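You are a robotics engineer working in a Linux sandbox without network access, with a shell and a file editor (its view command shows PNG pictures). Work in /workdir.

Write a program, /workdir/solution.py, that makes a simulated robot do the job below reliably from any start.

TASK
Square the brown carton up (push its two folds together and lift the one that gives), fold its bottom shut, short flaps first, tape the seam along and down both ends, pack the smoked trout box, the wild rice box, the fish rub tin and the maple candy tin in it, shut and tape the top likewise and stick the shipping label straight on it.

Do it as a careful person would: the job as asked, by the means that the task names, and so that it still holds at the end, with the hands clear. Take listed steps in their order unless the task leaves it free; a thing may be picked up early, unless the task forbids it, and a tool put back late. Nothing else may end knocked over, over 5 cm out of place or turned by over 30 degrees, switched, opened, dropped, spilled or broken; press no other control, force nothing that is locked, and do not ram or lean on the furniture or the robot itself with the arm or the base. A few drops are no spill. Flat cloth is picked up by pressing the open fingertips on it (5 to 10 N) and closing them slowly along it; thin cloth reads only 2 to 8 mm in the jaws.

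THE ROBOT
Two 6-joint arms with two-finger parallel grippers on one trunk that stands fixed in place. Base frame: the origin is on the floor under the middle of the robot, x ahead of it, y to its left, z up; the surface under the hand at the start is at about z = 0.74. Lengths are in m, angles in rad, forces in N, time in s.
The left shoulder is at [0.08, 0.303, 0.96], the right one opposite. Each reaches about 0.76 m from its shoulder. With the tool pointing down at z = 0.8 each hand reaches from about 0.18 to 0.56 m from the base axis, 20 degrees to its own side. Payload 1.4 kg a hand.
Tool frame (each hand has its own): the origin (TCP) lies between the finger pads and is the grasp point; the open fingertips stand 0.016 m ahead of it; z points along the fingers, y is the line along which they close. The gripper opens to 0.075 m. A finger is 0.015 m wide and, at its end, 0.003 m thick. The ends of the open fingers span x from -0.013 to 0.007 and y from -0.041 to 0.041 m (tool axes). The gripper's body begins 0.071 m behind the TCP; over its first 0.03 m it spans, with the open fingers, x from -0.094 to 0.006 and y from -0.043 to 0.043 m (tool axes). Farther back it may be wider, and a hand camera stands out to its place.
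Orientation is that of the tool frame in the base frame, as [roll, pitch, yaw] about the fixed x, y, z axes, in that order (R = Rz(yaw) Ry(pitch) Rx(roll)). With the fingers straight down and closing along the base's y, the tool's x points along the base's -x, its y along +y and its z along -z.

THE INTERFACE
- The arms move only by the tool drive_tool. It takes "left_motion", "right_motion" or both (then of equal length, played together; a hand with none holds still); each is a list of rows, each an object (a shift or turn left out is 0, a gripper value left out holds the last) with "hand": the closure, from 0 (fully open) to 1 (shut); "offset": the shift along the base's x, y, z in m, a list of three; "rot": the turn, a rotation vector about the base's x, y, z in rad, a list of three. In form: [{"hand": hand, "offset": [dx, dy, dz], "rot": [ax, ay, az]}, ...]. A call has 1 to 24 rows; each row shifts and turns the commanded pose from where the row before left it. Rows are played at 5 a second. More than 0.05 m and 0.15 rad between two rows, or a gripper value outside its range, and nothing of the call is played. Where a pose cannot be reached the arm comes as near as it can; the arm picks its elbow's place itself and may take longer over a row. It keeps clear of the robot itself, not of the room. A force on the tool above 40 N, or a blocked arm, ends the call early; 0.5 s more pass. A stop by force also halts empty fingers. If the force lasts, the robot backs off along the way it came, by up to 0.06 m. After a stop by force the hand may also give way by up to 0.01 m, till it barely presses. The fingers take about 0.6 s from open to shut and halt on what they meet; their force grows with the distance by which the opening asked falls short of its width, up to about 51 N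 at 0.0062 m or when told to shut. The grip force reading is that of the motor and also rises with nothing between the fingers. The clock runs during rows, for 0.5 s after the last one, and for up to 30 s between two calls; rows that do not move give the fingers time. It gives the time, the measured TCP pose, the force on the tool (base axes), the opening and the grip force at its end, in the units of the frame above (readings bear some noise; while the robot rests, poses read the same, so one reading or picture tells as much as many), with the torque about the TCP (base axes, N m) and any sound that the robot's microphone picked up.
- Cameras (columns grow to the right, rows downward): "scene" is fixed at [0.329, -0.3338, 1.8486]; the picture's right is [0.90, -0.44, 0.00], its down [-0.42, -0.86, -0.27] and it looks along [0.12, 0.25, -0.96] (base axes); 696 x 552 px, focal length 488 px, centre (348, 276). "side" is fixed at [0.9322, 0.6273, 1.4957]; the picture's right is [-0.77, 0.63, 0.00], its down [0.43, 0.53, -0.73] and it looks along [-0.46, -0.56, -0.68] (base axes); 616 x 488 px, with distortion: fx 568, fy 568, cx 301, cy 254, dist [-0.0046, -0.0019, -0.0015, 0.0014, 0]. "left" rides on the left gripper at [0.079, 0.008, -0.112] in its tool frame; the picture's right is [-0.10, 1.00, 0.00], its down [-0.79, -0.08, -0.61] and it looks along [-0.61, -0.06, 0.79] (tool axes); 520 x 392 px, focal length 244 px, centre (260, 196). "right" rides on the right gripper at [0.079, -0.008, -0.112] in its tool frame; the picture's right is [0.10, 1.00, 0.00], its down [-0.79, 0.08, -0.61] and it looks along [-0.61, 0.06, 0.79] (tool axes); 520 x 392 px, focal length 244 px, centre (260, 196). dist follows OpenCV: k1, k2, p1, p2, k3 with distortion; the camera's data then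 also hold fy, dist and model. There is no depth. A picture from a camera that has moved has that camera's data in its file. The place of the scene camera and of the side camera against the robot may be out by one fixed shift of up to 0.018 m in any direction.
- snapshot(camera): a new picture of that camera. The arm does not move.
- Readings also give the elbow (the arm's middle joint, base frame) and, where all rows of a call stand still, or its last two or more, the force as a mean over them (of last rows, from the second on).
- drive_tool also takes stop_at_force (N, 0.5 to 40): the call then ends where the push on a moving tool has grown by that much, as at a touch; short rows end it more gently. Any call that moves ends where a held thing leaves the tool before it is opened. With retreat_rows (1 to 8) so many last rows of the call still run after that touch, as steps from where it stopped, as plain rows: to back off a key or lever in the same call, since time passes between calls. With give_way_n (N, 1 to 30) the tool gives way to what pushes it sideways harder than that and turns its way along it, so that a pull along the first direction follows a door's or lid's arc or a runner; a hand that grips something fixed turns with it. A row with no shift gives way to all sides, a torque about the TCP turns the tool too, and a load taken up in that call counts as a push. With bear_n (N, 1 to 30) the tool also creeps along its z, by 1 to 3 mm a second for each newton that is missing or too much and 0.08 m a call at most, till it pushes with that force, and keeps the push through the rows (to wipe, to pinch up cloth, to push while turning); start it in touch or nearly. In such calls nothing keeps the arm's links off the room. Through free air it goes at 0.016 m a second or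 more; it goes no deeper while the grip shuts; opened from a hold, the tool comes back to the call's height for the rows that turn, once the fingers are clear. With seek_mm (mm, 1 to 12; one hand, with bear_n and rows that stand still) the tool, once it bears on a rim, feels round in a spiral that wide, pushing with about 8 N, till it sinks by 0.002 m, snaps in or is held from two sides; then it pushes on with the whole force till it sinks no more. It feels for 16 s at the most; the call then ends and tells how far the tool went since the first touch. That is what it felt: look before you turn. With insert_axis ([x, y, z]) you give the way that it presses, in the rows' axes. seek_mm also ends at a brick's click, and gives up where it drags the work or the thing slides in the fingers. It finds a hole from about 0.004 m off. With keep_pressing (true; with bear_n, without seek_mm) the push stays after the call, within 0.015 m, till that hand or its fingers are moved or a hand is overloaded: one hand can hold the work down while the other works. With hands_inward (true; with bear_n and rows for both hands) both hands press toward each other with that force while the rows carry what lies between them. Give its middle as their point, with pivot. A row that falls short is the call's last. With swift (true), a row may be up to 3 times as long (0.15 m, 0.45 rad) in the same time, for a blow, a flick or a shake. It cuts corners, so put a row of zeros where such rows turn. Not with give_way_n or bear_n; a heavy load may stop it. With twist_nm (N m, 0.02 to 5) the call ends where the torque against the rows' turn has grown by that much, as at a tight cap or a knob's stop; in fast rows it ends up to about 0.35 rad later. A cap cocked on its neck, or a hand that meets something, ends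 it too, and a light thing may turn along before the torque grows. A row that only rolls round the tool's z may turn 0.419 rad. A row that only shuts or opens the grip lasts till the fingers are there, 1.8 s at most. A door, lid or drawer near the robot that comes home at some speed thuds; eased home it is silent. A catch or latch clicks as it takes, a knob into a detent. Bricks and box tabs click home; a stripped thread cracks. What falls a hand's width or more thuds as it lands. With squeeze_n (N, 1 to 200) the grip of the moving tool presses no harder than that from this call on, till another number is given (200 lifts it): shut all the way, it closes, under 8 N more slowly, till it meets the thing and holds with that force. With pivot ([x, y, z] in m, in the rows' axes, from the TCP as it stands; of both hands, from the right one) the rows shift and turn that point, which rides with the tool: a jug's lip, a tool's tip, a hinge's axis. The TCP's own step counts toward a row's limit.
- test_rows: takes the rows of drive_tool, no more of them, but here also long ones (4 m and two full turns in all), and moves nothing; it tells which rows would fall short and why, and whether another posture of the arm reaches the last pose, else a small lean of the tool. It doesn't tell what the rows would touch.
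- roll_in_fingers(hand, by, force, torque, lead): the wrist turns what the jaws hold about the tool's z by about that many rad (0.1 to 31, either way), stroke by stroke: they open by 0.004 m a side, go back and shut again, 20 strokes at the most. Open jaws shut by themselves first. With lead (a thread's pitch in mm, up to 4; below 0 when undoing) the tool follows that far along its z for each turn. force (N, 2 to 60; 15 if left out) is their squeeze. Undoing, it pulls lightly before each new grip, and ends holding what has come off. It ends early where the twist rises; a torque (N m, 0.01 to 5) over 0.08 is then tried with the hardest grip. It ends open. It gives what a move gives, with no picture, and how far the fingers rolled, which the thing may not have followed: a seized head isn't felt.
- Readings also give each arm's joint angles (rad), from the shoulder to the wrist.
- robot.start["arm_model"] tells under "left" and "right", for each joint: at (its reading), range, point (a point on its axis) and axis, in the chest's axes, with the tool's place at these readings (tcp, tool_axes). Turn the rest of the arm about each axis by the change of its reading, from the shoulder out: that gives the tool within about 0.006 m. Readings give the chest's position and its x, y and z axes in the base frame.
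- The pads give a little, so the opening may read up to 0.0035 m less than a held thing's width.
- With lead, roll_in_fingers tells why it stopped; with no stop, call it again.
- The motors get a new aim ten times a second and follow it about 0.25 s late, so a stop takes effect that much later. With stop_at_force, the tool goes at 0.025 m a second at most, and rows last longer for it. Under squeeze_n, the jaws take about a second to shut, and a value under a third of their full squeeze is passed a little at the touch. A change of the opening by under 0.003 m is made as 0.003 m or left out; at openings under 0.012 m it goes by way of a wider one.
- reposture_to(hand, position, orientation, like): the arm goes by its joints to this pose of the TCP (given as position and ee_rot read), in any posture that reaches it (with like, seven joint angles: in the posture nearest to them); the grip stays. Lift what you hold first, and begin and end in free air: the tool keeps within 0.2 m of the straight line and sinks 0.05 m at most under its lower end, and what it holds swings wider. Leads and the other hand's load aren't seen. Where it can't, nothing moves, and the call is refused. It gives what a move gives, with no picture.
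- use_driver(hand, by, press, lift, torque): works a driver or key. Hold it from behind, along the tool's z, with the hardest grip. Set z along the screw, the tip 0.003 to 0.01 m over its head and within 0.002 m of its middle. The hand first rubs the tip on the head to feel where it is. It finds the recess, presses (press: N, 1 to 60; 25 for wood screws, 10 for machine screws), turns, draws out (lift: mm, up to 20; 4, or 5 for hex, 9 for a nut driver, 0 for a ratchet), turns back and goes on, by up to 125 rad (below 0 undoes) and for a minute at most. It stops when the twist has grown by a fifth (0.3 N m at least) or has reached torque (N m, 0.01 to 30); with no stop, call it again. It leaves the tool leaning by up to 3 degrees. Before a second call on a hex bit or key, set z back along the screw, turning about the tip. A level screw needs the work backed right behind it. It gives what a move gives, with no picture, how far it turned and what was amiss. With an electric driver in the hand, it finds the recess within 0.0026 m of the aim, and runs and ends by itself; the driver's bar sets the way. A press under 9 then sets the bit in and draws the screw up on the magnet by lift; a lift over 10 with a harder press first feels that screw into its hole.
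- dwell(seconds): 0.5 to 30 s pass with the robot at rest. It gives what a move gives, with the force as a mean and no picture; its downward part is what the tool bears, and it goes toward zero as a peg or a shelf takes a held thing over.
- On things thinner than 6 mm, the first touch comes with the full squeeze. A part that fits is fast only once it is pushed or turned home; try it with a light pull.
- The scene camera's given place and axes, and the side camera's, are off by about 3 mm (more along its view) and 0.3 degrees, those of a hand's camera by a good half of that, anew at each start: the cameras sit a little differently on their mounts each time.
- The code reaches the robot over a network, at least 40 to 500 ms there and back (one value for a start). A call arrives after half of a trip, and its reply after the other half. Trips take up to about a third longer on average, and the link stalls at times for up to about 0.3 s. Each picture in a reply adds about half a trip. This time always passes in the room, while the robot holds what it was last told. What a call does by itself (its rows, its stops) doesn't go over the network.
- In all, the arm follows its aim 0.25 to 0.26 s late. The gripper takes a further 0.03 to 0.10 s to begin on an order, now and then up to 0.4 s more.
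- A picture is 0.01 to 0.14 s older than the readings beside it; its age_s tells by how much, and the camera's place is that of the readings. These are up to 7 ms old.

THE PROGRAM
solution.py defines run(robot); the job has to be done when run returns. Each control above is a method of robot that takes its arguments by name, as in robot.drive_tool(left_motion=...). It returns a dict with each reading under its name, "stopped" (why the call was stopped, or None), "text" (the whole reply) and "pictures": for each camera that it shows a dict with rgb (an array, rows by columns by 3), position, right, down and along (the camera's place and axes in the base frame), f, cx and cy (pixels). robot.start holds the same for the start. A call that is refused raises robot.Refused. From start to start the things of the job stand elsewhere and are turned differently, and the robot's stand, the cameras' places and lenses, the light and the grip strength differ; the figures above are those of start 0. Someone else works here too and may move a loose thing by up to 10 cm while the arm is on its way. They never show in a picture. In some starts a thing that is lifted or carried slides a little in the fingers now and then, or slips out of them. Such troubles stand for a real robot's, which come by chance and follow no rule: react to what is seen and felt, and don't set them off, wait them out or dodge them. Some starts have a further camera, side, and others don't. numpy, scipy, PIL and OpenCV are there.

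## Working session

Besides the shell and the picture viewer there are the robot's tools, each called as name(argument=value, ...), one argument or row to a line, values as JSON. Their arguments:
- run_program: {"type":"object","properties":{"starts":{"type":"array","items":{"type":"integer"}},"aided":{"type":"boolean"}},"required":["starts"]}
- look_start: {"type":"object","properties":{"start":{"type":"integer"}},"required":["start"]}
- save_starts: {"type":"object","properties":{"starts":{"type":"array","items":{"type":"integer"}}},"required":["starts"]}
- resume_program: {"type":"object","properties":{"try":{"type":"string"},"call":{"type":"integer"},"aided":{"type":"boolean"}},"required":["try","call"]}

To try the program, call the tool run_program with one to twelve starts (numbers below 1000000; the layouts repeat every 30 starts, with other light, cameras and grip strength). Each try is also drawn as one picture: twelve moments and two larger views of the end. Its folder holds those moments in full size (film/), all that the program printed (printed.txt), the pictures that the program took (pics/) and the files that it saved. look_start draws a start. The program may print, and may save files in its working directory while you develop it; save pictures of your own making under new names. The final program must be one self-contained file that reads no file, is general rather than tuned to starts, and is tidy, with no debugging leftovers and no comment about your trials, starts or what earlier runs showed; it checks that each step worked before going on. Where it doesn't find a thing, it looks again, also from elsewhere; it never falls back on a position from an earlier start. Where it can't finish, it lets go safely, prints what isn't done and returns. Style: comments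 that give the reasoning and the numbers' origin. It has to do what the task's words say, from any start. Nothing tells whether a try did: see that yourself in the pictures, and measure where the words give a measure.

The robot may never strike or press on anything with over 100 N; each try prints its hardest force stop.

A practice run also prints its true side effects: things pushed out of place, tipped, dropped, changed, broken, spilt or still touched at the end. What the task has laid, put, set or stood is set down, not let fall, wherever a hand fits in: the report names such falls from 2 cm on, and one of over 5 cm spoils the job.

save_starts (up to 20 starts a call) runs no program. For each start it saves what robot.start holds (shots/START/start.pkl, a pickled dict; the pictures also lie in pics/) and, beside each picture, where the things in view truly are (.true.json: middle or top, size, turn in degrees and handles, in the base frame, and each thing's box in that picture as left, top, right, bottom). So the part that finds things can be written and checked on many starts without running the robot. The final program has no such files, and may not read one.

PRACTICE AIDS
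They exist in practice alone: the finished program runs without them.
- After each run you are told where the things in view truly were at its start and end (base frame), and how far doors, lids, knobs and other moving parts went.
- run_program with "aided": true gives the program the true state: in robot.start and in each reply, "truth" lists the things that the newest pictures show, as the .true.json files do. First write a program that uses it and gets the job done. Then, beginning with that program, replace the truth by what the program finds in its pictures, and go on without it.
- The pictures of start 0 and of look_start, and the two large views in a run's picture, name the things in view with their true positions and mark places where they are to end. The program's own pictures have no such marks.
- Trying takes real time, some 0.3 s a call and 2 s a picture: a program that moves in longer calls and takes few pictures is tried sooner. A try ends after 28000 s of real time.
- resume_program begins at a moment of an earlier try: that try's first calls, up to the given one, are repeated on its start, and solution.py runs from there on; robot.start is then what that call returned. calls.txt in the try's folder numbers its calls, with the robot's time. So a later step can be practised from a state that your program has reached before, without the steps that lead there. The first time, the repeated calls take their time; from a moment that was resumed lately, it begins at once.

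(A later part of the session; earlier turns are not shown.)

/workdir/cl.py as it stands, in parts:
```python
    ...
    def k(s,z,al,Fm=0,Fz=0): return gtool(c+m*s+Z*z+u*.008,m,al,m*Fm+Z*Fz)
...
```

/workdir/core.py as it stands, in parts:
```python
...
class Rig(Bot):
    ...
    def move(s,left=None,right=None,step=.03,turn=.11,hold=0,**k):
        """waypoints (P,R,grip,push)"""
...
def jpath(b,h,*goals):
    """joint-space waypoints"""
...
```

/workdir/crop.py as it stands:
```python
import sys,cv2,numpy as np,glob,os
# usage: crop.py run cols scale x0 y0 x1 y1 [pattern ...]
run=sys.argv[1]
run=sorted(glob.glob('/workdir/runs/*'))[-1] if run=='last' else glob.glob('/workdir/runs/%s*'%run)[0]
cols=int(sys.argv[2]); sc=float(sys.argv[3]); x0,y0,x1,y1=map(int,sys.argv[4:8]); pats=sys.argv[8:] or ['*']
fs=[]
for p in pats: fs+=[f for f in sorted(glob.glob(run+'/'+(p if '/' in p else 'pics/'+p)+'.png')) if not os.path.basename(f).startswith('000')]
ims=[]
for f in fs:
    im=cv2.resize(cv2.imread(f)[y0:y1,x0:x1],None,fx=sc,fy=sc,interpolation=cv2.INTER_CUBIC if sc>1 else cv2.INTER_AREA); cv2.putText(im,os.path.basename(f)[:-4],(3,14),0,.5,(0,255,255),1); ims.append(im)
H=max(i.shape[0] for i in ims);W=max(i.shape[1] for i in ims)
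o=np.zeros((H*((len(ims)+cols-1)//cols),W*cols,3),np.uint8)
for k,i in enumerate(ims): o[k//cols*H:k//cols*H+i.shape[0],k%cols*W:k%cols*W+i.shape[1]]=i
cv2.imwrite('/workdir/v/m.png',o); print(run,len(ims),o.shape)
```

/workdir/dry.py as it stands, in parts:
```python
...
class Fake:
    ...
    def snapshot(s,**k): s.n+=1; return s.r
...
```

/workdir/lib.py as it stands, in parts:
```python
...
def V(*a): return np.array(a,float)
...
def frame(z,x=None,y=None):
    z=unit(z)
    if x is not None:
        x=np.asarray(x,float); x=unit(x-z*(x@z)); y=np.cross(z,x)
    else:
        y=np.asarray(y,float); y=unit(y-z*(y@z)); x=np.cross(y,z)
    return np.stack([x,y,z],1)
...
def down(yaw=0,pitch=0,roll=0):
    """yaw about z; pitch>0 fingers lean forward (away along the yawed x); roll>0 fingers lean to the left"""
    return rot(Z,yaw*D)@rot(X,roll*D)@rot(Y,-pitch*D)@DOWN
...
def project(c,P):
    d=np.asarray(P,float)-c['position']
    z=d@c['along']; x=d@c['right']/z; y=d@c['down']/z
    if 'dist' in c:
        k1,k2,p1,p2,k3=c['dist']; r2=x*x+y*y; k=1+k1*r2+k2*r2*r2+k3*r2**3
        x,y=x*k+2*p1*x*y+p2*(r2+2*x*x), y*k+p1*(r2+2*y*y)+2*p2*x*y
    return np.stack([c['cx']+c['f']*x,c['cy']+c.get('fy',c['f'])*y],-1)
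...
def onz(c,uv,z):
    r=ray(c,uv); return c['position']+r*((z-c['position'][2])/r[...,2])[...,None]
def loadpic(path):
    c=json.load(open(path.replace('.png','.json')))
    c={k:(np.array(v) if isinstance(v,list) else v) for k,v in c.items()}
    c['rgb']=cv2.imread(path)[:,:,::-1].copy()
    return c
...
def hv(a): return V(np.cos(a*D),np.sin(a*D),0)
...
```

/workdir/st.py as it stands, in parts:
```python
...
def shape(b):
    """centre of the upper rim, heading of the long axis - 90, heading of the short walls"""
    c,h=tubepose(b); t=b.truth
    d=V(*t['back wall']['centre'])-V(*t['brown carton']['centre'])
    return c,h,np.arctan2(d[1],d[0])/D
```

resume_program(
  try="078_start0",
  call=393,
  aided=true,
)

```text
start 0: the program ran to its end; ended at 756 s after 27 calls; force stops 0; side effects: none; picture: runs/079_start0/film.png
truly, at the start (base frame, m): brown carton middle [0.484, 0.089, 0.742], turned -100.0 degrees; smoked trout box middle [0.32, 0.256, 0.754], turned 103.0 degrees; brown carton inside top [0.441, 0.097, 0.823], turned -100.0 degrees; wild rice box middle [0.38, 0.427, 0.758], turned 137.0 degrees; fish rub tin middle [0.491, 0.428, 0.759], turned 173.0 degrees; maple candy tin middle [0.535, 0.306, 0.759], turned -6.0 degrees; shipping label middle [0.385, -0.496, 0.815], turned -65.0 degrees; brown carton back bottom flap middle [0.366, -0.052, 0.751], turned to 0.0 degrees (shut 90.0, open 0.0); brown carton back wall middle [0.456, -0.068, 0.751], turned to 178.0 degrees (shut 90.0, open 0.0); brown carton front bottom flap middle [0.395, 0.105, 0.742], turned to 0.0 degrees (shut 90.0, open 0.0); brown carton left bottom flap middle [0.404, 0.134, 0.748], turned to 0.0 degrees (shut 90.0, open 0.0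); brown carton left wall middle [0.49, 0.119, 0.748], turned to 2.0 degrees (shut 90.0, open 0.0); brown carton back top flap middle [0.546, -0.084, 0.751], turned to 0.0 degrees (shut 90.0, open 0.0); brown carton front top flap middle [0.574, 0.073, 0.742], turned to 0.0 degrees (shut 90.0, open 0.0); brown carton left top flap middle [0.576, 0.104, 0.748], turned to 0.0 degrees (shut 90.0, open 0.0); blue tape gun middle [0.51, -0.295, 0.769], turned -8.0 degrees
truly, at the end (base frame, m): brown carton middle [0.529, -0.111, 0.792], turned -87.0 degrees; shipping label middle [0.411, -0.119, 0.845], turned 5.0 degrees; brown carton right top flap middle [0.451, -0.187, 0.836], turned to 94.1 degrees (shut 90.0, open 0.0); brown carton right wall middle [0.453, -0.227, 0.792], turned to 89.7 degrees (shut 90.0, open 0.0); brown carton back top flap middle [0.406, -0.118, 0.843], turned to 90.2 degrees (shut 90.0, open 0.0); brown carton front top flap middle [0.488, -0.113, 0.843], turned to 90.1 degrees (shut 90.0, open 0.0); brown carton back wall middle [0.366, -0.12, 0.792], turned to 90.3 degrees (shut 90.0, open 0.0); blue tape gun middle [0.286, -0.311, 0.769], turned -70.0 degrees; brown carton left top flap middle [0.444, -0.045, 0.839], turned to 89.9 degrees (shut 90.0, open 0.0); label feeder middle [0.408, -0.485, 0.777], turned -65.0 degrees; brown carton left wall middle [0.442, -0.004, 0.792], turned to 89.7 degrees (shut 90.0, open 0.0)
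truly, parts that move: brown carton back bottom flap turns from 90 (shut) to 0 (open) degrees: 0 at the start, 0 to 0 on the way, 0 at the end; brown carton back wall turns from 90 (shut) to 0 (open) degrees: 178 at the start, 90.3 to 178 on the way, 90.3 at the end; brown carton front bottom flap turns from 90 (shut) to 0 (open) degrees: 0 at the start, 0 to 0 on the way, 0 at the end; brown carton left bottom flap turns from 90 (shut) to 0 (open) degrees: 0 at the start, 0 to 0 on the way, 0 at the end; brown carton left wall turns from 90 (shut) to 0 (open) degrees: 2 at the start, 2 to 89.7 on the way, 89.7 at the end; brown carton back top flap turns from 90 (shut) to 0 (open) degrees: 0 at the start, 0 to 90.3 on the way, 90.2 at the end; brown carton front top flap turns from 90 (shut) to 0 (open) degrees: 0 at the start, 0 to 90.2 on the way, 90.1 at the end; brown carton left top flap turns from 90 (shut) to 0 (open) degrees: 0 at the start, 0 to 90 on the way, 89.9 at the end
```

```bash
cd /workdir; ./ll | sed 's/| l [^|]*//'; python3 crop.py last 3 1.6 130 100 400 300 '*side'; cp v/m.png v/a.png; python3 crop.py last 3 .83 0 0 520 300 '*right'; cp v/m.png v/b.png;  python3 crop.py last 3 2 230 180 446 380 '*scene'; cat > vs.py <<'E'
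import cv2,numpy as np,sys
L=[cv2.imread('/workdir/v/%s.png'%n) for n in sys.argv[1:]];w=max(a.shape[1] for a in L)
cv2.imwrite('/workdir/v/m.png',np.vstack([np.pad(a,((0,0),(0,w-a.shape[1]),(0,0))) for a in L]))
E
python3 vs.py a b m
```

```text
/workdir/runs/079_start0
   jpath zmin 0.969
[396 t=726] over | r [ 0.421 -0.171  0.941] e[ 0  0 -1] 
   label [0.414, -0.122, 0.903] 5.0 39 [0.868, 0.939]
[399 t=728] (-0.035, 0.06) | r [ 0.42  -0.166  0.91 ] e[ 0  0 -2] 
   label [0.414, -0.115, 0.876] 5.0 34 [0.845, 0.908]
[400 t=729] (-0.04, 0.045) | r [ 0.421 -0.171  0.896] e[ 0  0 -1] 
   label [0.412, -0.113, 0.869] 5.0 25 [0.845, 0.894]
[401 t=731] (-0.045, 0.03) | r [ 0.421 -0.176  0.881] e[ 0  0 -1] 
   label [0.412, -0.116, 0.862] 5.0 16 [0.845, 0.879]
[402 t=732] (-0.048, 0.015) | r [ 0.422 -0.178  0.866] e[ 0  1 -1] 
   label [0.412, -0.117, 0.854] 5.0 3 [0.845, 0.864]
[403 t=733] (-0.049, 0.006) | r [ 0.421 -0.178  0.865] e[0 2 7] 
   label [0.412, -0.117, 0.854] 5.0 3 [0.845, 0.863]
[408 t=742] hold | r [ 0.421 -0.178  0.865] e[0 2 7] 
   label [0.411, -0.117, 0.853] 5.0 1 [0.845, 0.862]
[410 t=744] open | r [ 0.421 -0.179  0.864] e[-1  1  0] 
   label [0.411, -0.119, 0.85] 5.0 0 [0.845, 0.855]
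[412 t=746] (-0.06, 0.012) | r [ 0.421 -0.19   0.864] e[-1  1  1] 
   label [0.411, -0.119, 0.845] 5.0 0 [0.845, 0.846]
[413 t=747] (-0.075, 0.013) | r [ 0.421 -0.206  0.864] e[-2  0 -1] 
   label [0.411, -0.119, 0.845] 5.0 0 [0.845, 0.846]
[414 t=748] (-0.09, 0.016) | r [ 0.422 -0.22   0.867] e[-2  1  0] 
   label [0.411, -0.119, 0.845] 5.0 0 [0.845, 0.846]
[415 t=750] (-0.12, 0.03) | r [ 0.425 -0.25   0.881] e[ 0  1 -1] 
   label [0.411, -0.119, 0.845] 5.0 0 [0.845, 0.846]
   label [0.411, -0.119, 0.845] 5.0 0 [0.845, 0.846]
/workdir/runs/079_start0 6 (640, 1296, 3)
/workdir/runs/079_start0 3 (249, 1296, 3)
/workdir/runs/079_start0 2 (400, 1296, 3)
```

View /workdir/v/m.png

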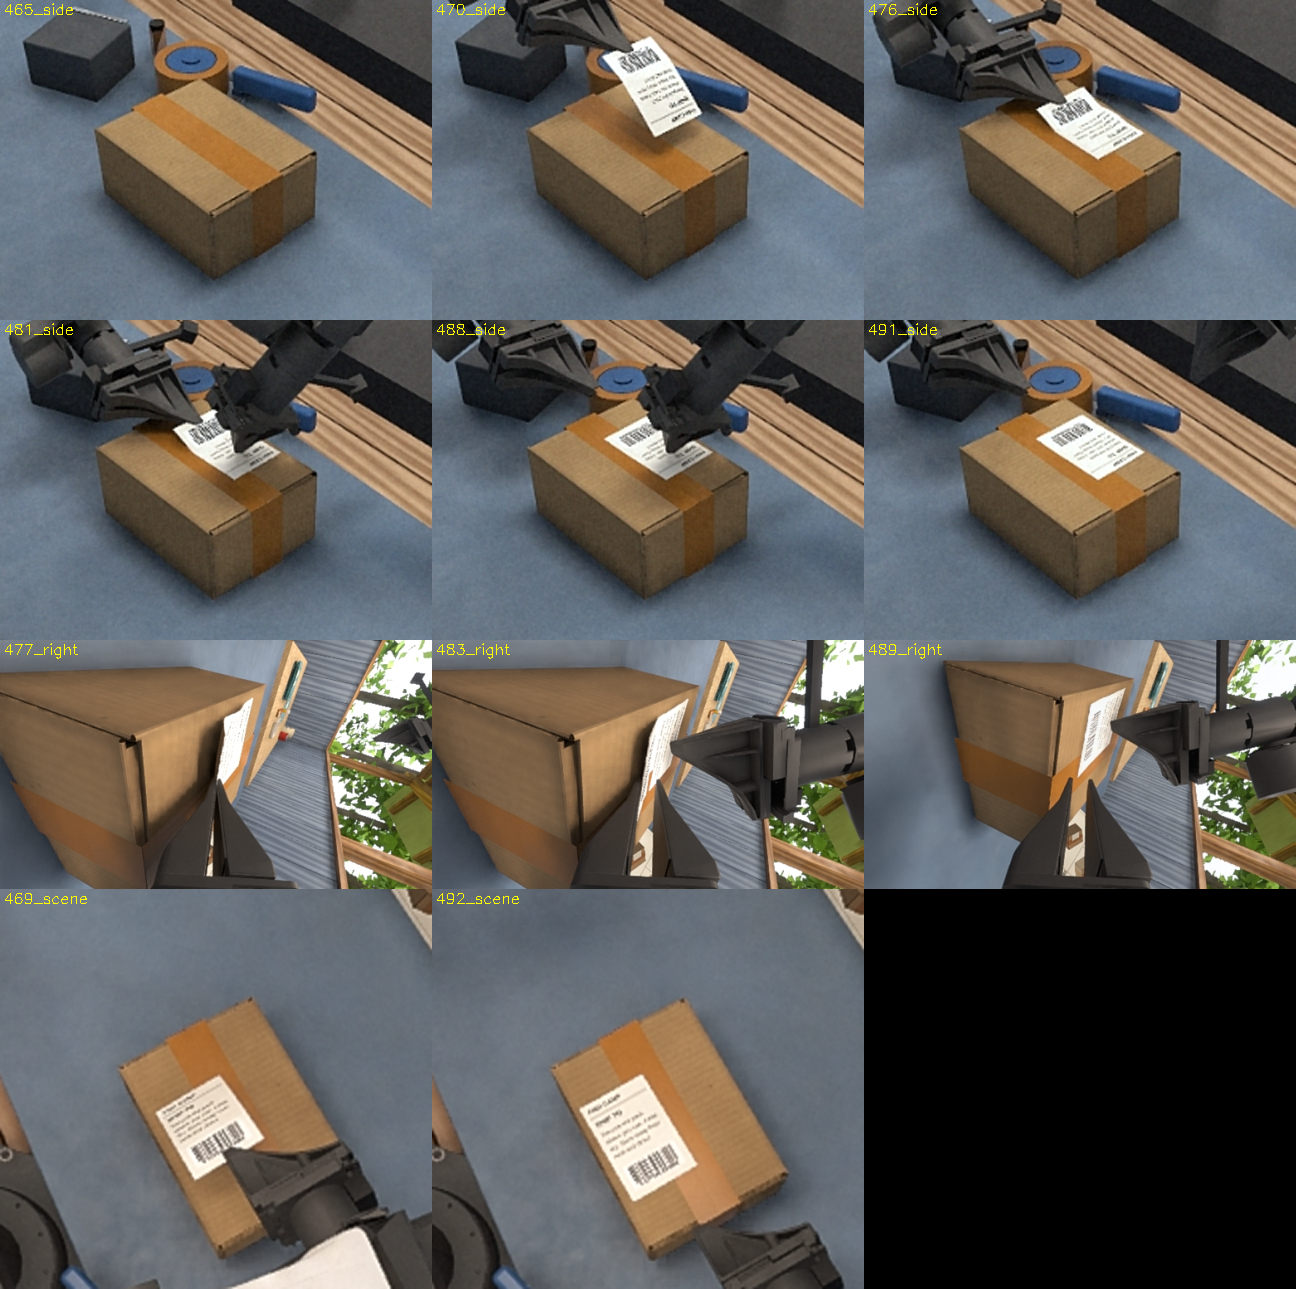

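```bash
cd /workdir; ls shots/1 shots/1/pics; cat shots/1/pics/000_left.json; echo; python3 -c "
import json
for c in ('left','scene'):
  d=json.load(open('shots/1/pics/000_%s.true.json'%c))
  d=d if isinstance(d,list) else list(d.values())[0]
  for x in d: print(c,x['name'],x.get('centre'),x.get('yaw'),x.get('box'))
"; python3 -c "
import pickle
s=pickle.load(open('shots/1/start.pkl','rb')); print(s.keys()); print(s['arm_model']['left'])"
```

```text
shots/1:
pics
start.pkl

shots/1/pics:
000_left.json
000_left.png
000_left.true.json
000_right.json
000_right.png
000_right.true.json
000_scene.json
000_scene.png
000_scene.true.json
000_side.json
000_side.png
000_side.true.json
{"position": [0.1628, 0.4937, 1.0973], "right": [0.0933, 0.9955, 0.0156], "down": [0.7871, -0.0834, 0.6112], "along": [0.6098, -0.0447, -0.7913], "f": 243.8, "cx": 260.0, "cy": 196.0, "age_s": 0.041}
dict_keys(['stopped', 'text', 'time', 'left_position', 'left_ee_rot', 'left_contact_force', 'left_wrist_torque', 'left_grip_width', 'left_grasp_force', 'left_joint angles', 'left_elbow', 'right_position', 'right_ee_rot', 'right_contact_force', 'right_wrist_torque', 'right_grip_width', 'right_grasp_force', 'right_joint angles', 'right_elbow', 'chest position', 'chest axes', 'pictures', 'arm_model'])
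{'at': [-0.68626, 0.07453, 0.0, 1.72508, 1.33221, 1.58319, -0.6819], 'range': [[-2.58309, 3.01942], [-1.53589, 2.05949], [0.0, 0.0], [0.03491, 3.05433], [-1.53589, 1.53589], [0.03491, 3.10669], [-2.05949, 2.05949]], 'point': [[0.06, 0.3, -0.0409], [0.0755, 0.3127, 0.0], [0.0755, 0.3127, 0.0], [0.0907, 0.3251, 0.2633], [0.2858, 0.4849, 0.2661], [0.3169, 0.5104, 0.1925], [0.2864, 0.486, 0.1569]], 'axis': [[0.0, 0.0, -1.0], [-0.6336, 0.7736, 0.0], [0.0, 0.0, 0.0], [-0.6336, 0.7736, 0.0], [-0.6336, 0.7736, 0.0], [0.7736, 0.6336, 0.0098], [0.0002, -0.0158, 0.9999]], 'slides': [False, False, False, False, False, False, False], 'tcp': [0.2423, 0.4878, 0.0259], 'tool_axes': [[-1.0, -0.0044, 0.0002], [-0.0044, 0.9999, 0.0158], [-0.0002, 0.0158, -0.9999]]}Traceback (most recent call last):
  File "<string>", line 6, in <module>
    for x in d: print(c,x['name'],x.get('centre'),x.get('yaw'),x.get('box'))
             ^
TypeError: 'float' object is not iterable
```

```bash
cd /workdir; ./py - <<'E'
import cv2,numpy as np
ims=[cv2.imread('shots/%d/pics/000_%s.png'%(s,c)) for s in (1,2,3) for c in ('left','right')]
cv2.imwrite('v/m.png',cv2.resize(np.vstack([np.hstack(ims[0::2]),np.hstack(ims[1::2])]),None,fx=.85,fy=.85,interpolation=cv2.INTER_AREA))
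E
```

```text
(no output)
```

View /workdir/v/m.png

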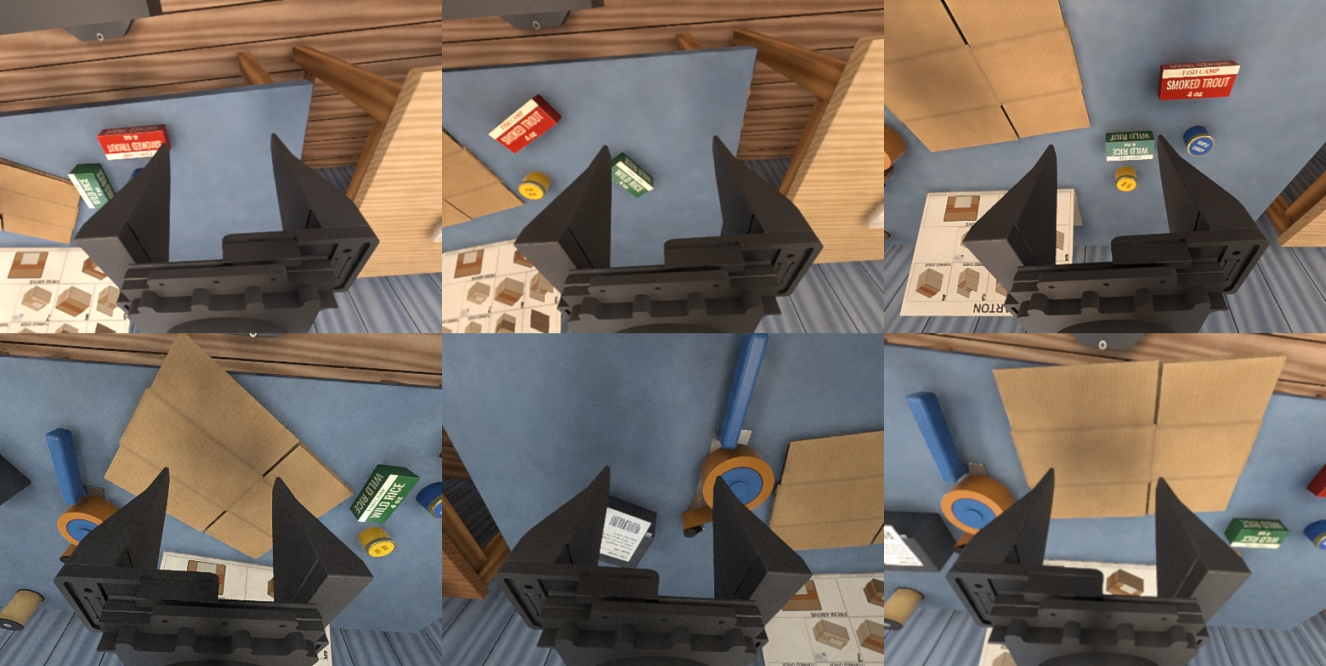

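```bash
cd /workdir; python3 -c "
import json
for c in ('left','scene'):
  d=json.load(open('shots/3/pics/000_%s.true.json'%c)); print({k:v for k,v in d.items() if k!='things'})
  for x in d['things']: print(c,x['name'],x.get('centre'),x.get('yaw'),x.get('box'))
"; ./py - <<'E'
from lib import *
import glob
def corners(t):
    c=V(*t['centre']); s=V(*t['size']); z0,z1=t['foot_top_z']
    if 'tin' in t['name']: return np.array([V(c[0],c[1],z)+hv(a)*.0265 for a in range(0,360,10) for z in (z0,z1)])
    return np.array([V(c[0],c[1],z)+hv(t['yaw'])*s[0]/2*i+hv(t['yaw']+90)*s[1]/2*j for i in (1,-1) for j in (1,-1) for z in (z0,z1)])
for s in range(0,30,2):
    c=loadpic('shots/%d/pics/000_scene.png'%s); o=[]
    for t in json.load(open('shots/%d/pics/000_scene.true.json'%s))['things']:
        if 'tin' in t['name'] or 'box' in t['name'] or t['name']=='shipping label':
            uv=project(c,corners(t)); e=np.array(t['box'])-np.r_[uv.min(0),uv.max(0)]
            o.append('%s%s'%(t['name'][0],e.round().astype(int)))
    print(s,c['position'].round(2),int(c['f']),c['rgb'].shape[:2],'dist' in c,*o)
E
```

```text
{'time_s': 0.0}
left brown carton [0.33, 0.155, 0.742] -81.0 [100, 27, 235, 106]
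left smoked trout box [0.346, 0.468, 0.754] 93.0 [321, 71, 419, 118]
left brown carton inside None -81.0 None
left wild rice box [0.483, 0.363, 0.758] -87.0 [260, 154, 318, 189]
left fish rub tin [0.586, 0.361, 0.759] -23.0 [272, 196, 298, 226]
left maple candy tin [0.469, 0.506, 0.759] 66.0 [351, 147, 389, 184]
left shipping label [0.55, -0.364, 0.815] -86.0 None
left brown carton back bottom flap [0.265, -0.017, 0.751] None [0, 0, 97, 75]
left brown carton back wall [0.355, -0.003, 0.751] None [0, 52, 138, 143]
left brown carton front bottom flap [0.24, 0.14, 0.742] None [68, 0, 213, 53]
left brown carton left bottom flap [0.239, 0.171, 0.748] None [71, 0, 213, 57]
left brown carton left wall [0.325, 0.185, 0.748] None [101, 31, 234, 122]
left brown carton back top flap [0.445, 0.011, 0.751] None [22, 124, 159, 179]
left brown carton front top flap [0.42, 0.169, 0.742] None [137, 106, 244, 161]
left brown carton left top flap [0.412, 0.198, 0.748] None [138, 104, 243, 162]
left blue tape gun [0.43, -0.203, 0.769] 1.0 [0, 146, 27, 215]
{'time_s': 0.0}
scene brown carton [0.33, 0.155, 0.742] -81.0 None
scene smoked trout box [0.346, 0.468, 0.754] 93.0 [161, 368, 240, 425]
scene brown carton inside None -81.0 None
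scene wild rice box [0.483, 0.363, 0.758] -87.0 None
scene fish rub tin [0.586, 0.361, 0.759] -23.0 None
scene maple candy tin [0.469, 0.506, 0.759] 66.0 [139, 320, 175, 354]
scene shipping label [0.55, -0.364, 0.815] -86.0 [549, 89, 616, 152]
scene brown carton back bottom flap [0.265, -0.017, 0.751] None [413, 289, 538, 384]
scene brown carton back wall [0.355, -0.003, 0.751] None [380, 275, 492, 346]
scene brown carton front bottom flap [0.24, 0.14, 0.742] None [348, 346, 461, 434]
scene brown carton left bottom flap [0.239, 0.171, 0.748] None [334, 345, 434, 432]
scene brown carton left wall [0.325, 0.185, 0.748] None [307, 300, 410, 392]
scene brown carton back top flap [0.445, 0.011, 0.751] None [359, 236, 420, 297]
scene brown carton front top flap [0.42, 0.169, 0.742] None [286, 263, 381, 312]
scene brown carton left top flap [0.412, 0.198, 0.748] None [285, 265, 380, 337]
scene blue tape gun [0.43, -0.203, 0.769] 1.0 [493, 130, 584, 286]
0 [ 0.33 -0.33  1.85] 488 (552, 696) False s[ -4   1 -15  -6] w[-4  4 -4  0] f[-4  0 -4  0] m[-4  1 -4  1] s[-6  3 -6  3]
2 [ 0.15 -0.13  1.89] 502 (552, 696) False s[7 6 6 5] w[7 5 6 6] f[6 5 6 5] m[6 5 6 5] s[ 8  6  8 -8]
4 [0.25 0.06 1.93] 523 (552, 696) False s[-2  5 -3  5] w[-2  5 -1  5] f[-1  6 -2  5] m[-2  6 -2  5] s[-4  7 -4  7]
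6 [0.1  0.26 1.83] 588 (552, 696) False s[ 1 -6  0 -7] w[ 1 -5 -1 -5] f[ 1 -6  1 -5] m[ 2 -5  1 -5] s[ -4  -3  -6 -18]
8 [ 0.12 -0.05  1.85] 638 (552, 696) False s[-5 12 -6  3] w[-6  5 -5  5] f[-6  5 -6  3] m[-7  3 -6  3] s[-5  3 -6  2]
10 [ 0.32 -0.03  1.85] 579 (552, 696) False s[ 33   3  -1 -14] w[ 4 -4  3 -4] f[ 3 -4  2 -3] m[ 3 -4  3 -4] s[ 3 -3  3 -4]
12 [0.58 0.16 2.19] 758 (552, 696) False s[10 14  7  4] w[6 6 7 5] f[7 5 7 6] m[6 5 5 5] s[5 6 4 5]
14 [ 0.11 -0.14  2.24] 668 (552, 696) False s[5 2 4 2] w[5 3 5 2] f[4 2 4 2] m[5 2 4 1] s[5 3 4 2]Traceback (most recent call last):
  File "<stdin>", line 11, in <module>
KeyError: 'box'
```

```bash
cd /workdir; ./py - <<'E'
from lib import *
ims=[]
for s in range(30):
    c=loadpic('shots/%d/pics/000_scene.png'%s)
    p=onz(c,V(c['cx'],c['cy']),.74)
    print(s,c['position'].round(2),int(c['f']),'dist' in c,'look',p[:2].round(2),'tilt %.0f'%(np.arccos(-c['along'][2])/D),'mm/px %.2f'%(1000*np.linalg.norm(p-c['position'])/c['f']),'side' if os.path.exists('shots/%d/pics/000_side.png'%s) else '')
    im=cv2.resize(c['rgb'][:,:,::-1],None,fx=.4,fy=.4,interpolation=cv2.INTER_AREA); cv2.putText(im,str(s),(3,16),0,.6,(0,255,255),2); ims.append(im)
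cv2.imwrite('v/m.png',np.vstack([np.hstack(ims[i*6:i*6+6]) for i in range(5)]))
E
```

```text
0 [ 0.33 -0.33  1.85] 488 False look [ 0.47 -0.05] tilt 16 mm/px 2.36 side
1 [0.24 0.18 1.89] 547 False look [ 0.42 -0.02] tilt 13 mm/px 2.15 side
2 [ 0.15 -0.13  1.89] 502 False look [0.51 0.01] tilt 18 mm/px 2.42 side
3 [0.12 0.3  1.85] 632 False look [0.46 0.16] tilt 18 mm/px 1.85 side
4 [0.25 0.06 1.93] 523 False look [0.49 0.07] tilt 11 mm/px 2.32 side
5 [0.19 0.22 1.81] 521 False look [0.4 0. ] tilt 16 mm/px 2.14 side
6 [0.1  0.26 1.83] 588 False look [0.42 0.1 ] tilt 18 mm/px 1.95 side
7 [0.23 0.23 1.85] 575 False look [0.43 0.02] tilt 15 mm/px 2.00 side
8 [ 0.12 -0.05  1.85] 638 False look [ 0.37 -0.11] tilt 13 mm/px 1.78 side
9 [0.27 0.34 1.8 ] 460 False look [0.45 0.14] tilt 14 mm/px 2.38 side
10 [ 0.32 -0.03  1.85] 579 False look [ 0.44 -0.04] tilt 6 mm/px 1.93 side
11 [0.18 0.12 1.76] 619 False look [ 0.52 -0.14] tilt 23 mm/px 1.79 side
12 [0.58 0.16 2.19] 758 False look [ 0.4  -0.01] tilt 10 mm/px 1.94 side
13 [-0.   -0.14  2.19] 758 False look [ 0.46 -0.03] tilt 18 mm/px 2.01 side
14 [ 0.11 -0.14  2.24] 668 False look [0.54 0.  ] tilt 17 mm/px 2.34 side
15 [0.53 0.14 1.92] 486 False look [0.51 0.01] tilt 6 mm/px 2.43 side
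16 [ 0.13 -0.28  1.79] 758 False look [0.44 0.1 ] tilt 25 mm/px 1.53 side
17 [0.18 0.2  2.12] 758 False look [ 0.49 -0.07] tilt 16 mm/px 1.89 side
18 [ 0.12 -0.3   1.87] 578 False look [ 0.4  -0.08] tilt 17 mm/px 2.05 side
19 [-0.01 -0.11  1.84] 635 False look [0.43 0.01] tilt 23 mm/px 1.87 side
20 [ 0.22 -0.34  1.85] 517 False look [ 0.37 -0.07] tilt 16 mm/px 2.23 side
21 [0.52 0.1  1.91] 526 False look [0.49 0.1 ] tilt 2 mm/px 2.23 side
22 [0.07 0.3  2.14] 758 False look [0.41 0.09] tilt 16 mm/px 1.93 side
23 [0.64 0.08 1.86] 647 False look [0.42 0.01] tilt 11 mm/px 1.77 side
24 [ 0.14 -0.11  2.18] 758 False look [ 0.47 -0.08] tilt 13 mm/px 1.95 side
25 [ 0.04 -0.21  1.78] 615 False look [ 0.55 -0.09] tilt 27 mm/px 1.89 side
26 [ 0.22 -0.18  1.78] 654 False look [0.48 0.08] tilt 20 mm/px 1.68 side
27 [0.34 0.07 1.86] 556 False look [0.46 0.04] tilt 6 mm/px 2.02 side
28 [0.28 0.04 1.92] 640 False look [ 0.5  -0.12] tilt 13 mm/px 1.88 side
29 [ 0.31 -0.1   1.83] 697 False look [0.64 0.05] tilt 19 mm/px 1.65 side
```

View /workdir/v/m.png

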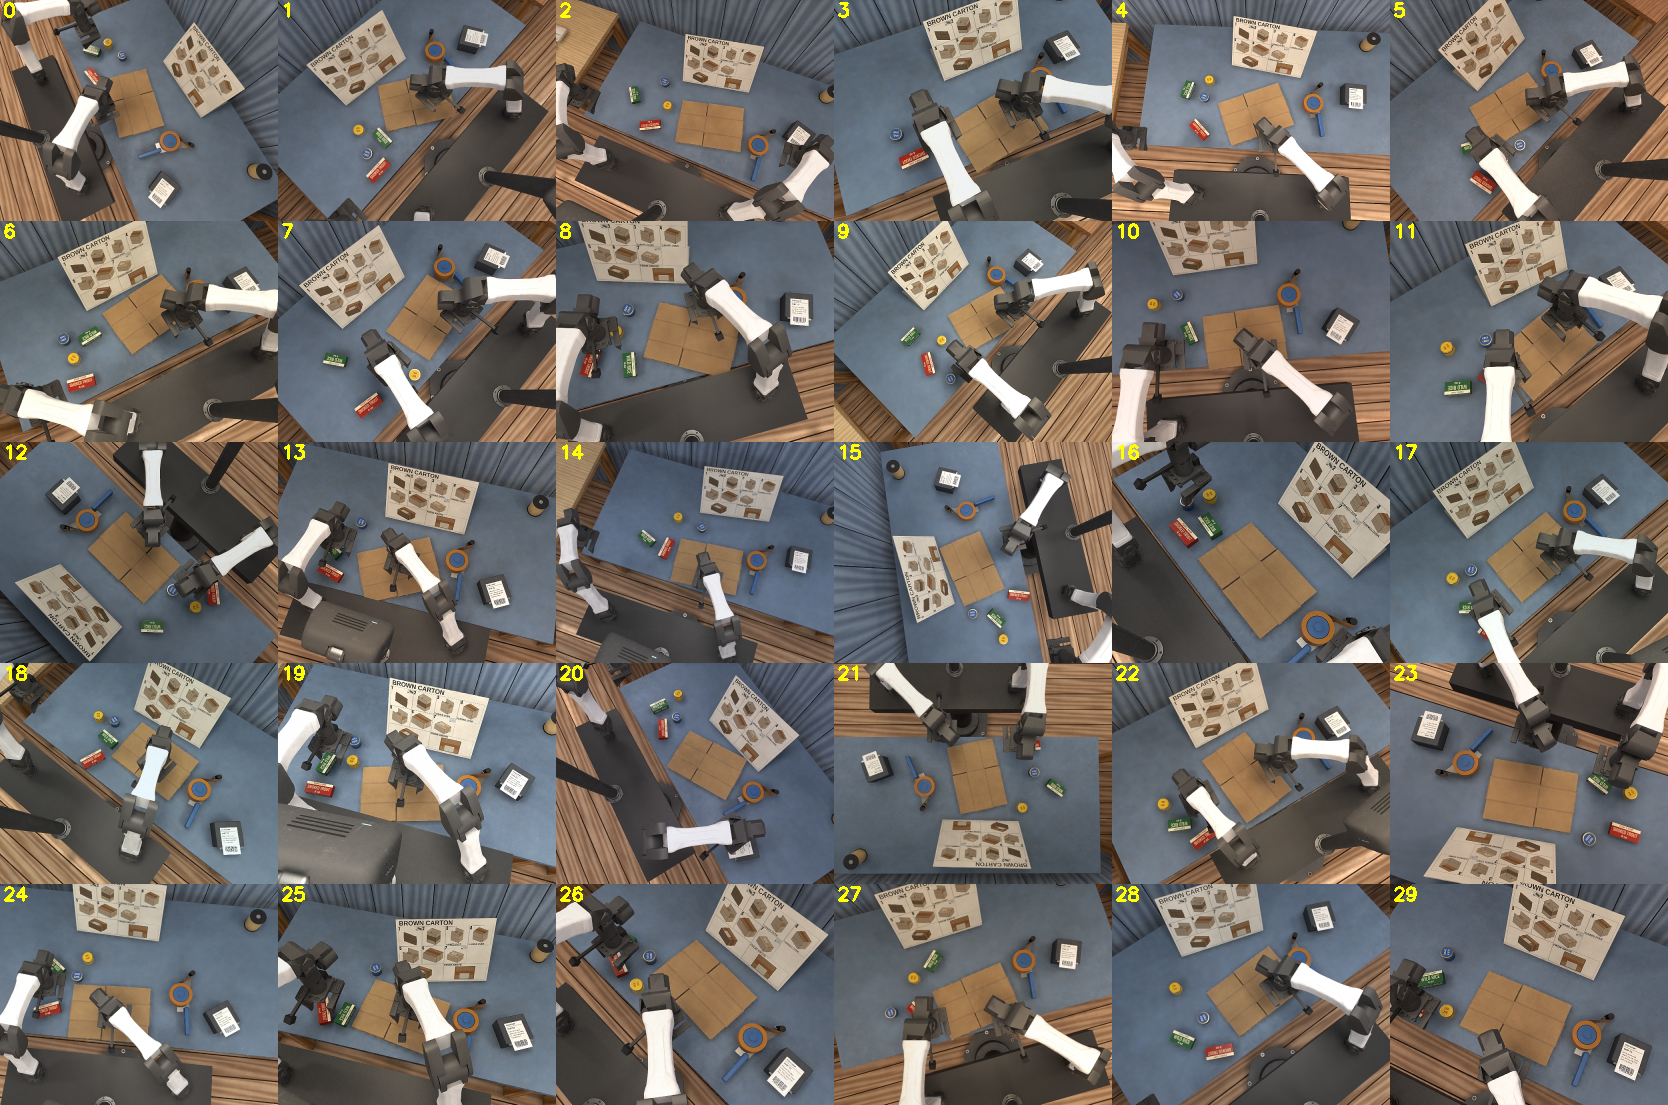

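```bash
cd /workdir
cat > solution.py <<'E'
import sys; sys.path.insert(0,'/workdir')
from cl import *
def poses(s):
    hz=lambda yaw,pitch,roll: (lambda z:rot(z,roll*D)@frame(z,x=-Z))(hv(yaw)*np.cos(pitch*D)-Z*np.sin(pitch*D))
    L=[(V(.25,.35,1.0),down(0,0)),(V(.40,.45,.97),down(20,15)),(V(.40,.28,.95),down(70,10)),(V(.38,.15,1.0),down(0,20)),(V(.30,.05,.97),down(-40,5)),(V(.42,.0,1.0),down(-90,40)),
       (V(.40,.10,.93),down(0,10,-30)),(V(.42,.05,.95),hz(-70,25,60)),(V(.45,.05,1.0),hz(0,10,0)),(V(.45,.05,1.0),hz(0,20,60)),(V(.45,.2,1.0),hz(0,30,-60)),(V(.35,.3,1.0),down(-110,0)),(V(.38,.15,1.0),down(0,20))]
    M=np.diag([1,s,1]); return [(M@P,M@R@M) for P,R in L]
def run(robot):
  try:
    b=Rig(robot); data=[]
    def park(s): return (V(.16,.58*s,1.0),down(75*s,0),1)
    b.move(left=jpath(b,'left',park(1)),right=jpath(b,'right',park(-1)),step=.045,turn=.14)
    def rec(cam):
        r=robot.snapshot(camera=cam); data.append((cam,r['pictures'][cam],{k:v for k,v in b.r.items() if k.startswith(('left','right'))},r.get('truth')))
    rec('scene')
    for h,s in SIDE.items():
        for p in poses(s):
            b.move(**{h:jpath(b,h,p)},step=.045,turn=.14,hold=2); rec(h)
        b.move(**{h:jpath(b,h,park(s))},step=.045,turn=.14)
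    pickle.dump(data,open('cal.pkl','wb'))
  except Exception:
    import traceback; log(traceback.format_exc()[-300:])
E
./py - <<'E'
exec(open('solution.py').read())
for s,h in ((1,'left'),(-1,'right')): print([round(float(ik(h,*p)[1]),2) for p in poses(s)], ik(h,V(.16,.58*s,1.0),down(75*s,0)))
E
```

```text
[0.13, 0.46, 0.34, 0.44, 0.26, 0.5, 0.81, 0.62, 0.73, 0.73, 0.7, 0.14, 0.44] (array([ 1.2382,  0.2695, -0.1319,  1.4332,  0.    , -0.0708]), np.float64(0.10280522876857612))
[0.13, 0.46, 0.34, 0.44, 0.26, 0.5, 0.81, 0.62, 0.73, 0.73, 0.7, 0.14, 0.44] (array([-1.2382,  0.2695, -0.1319,  1.4332,  0.    ,  0.0708]), np.float64(0.10280522876857612))
```

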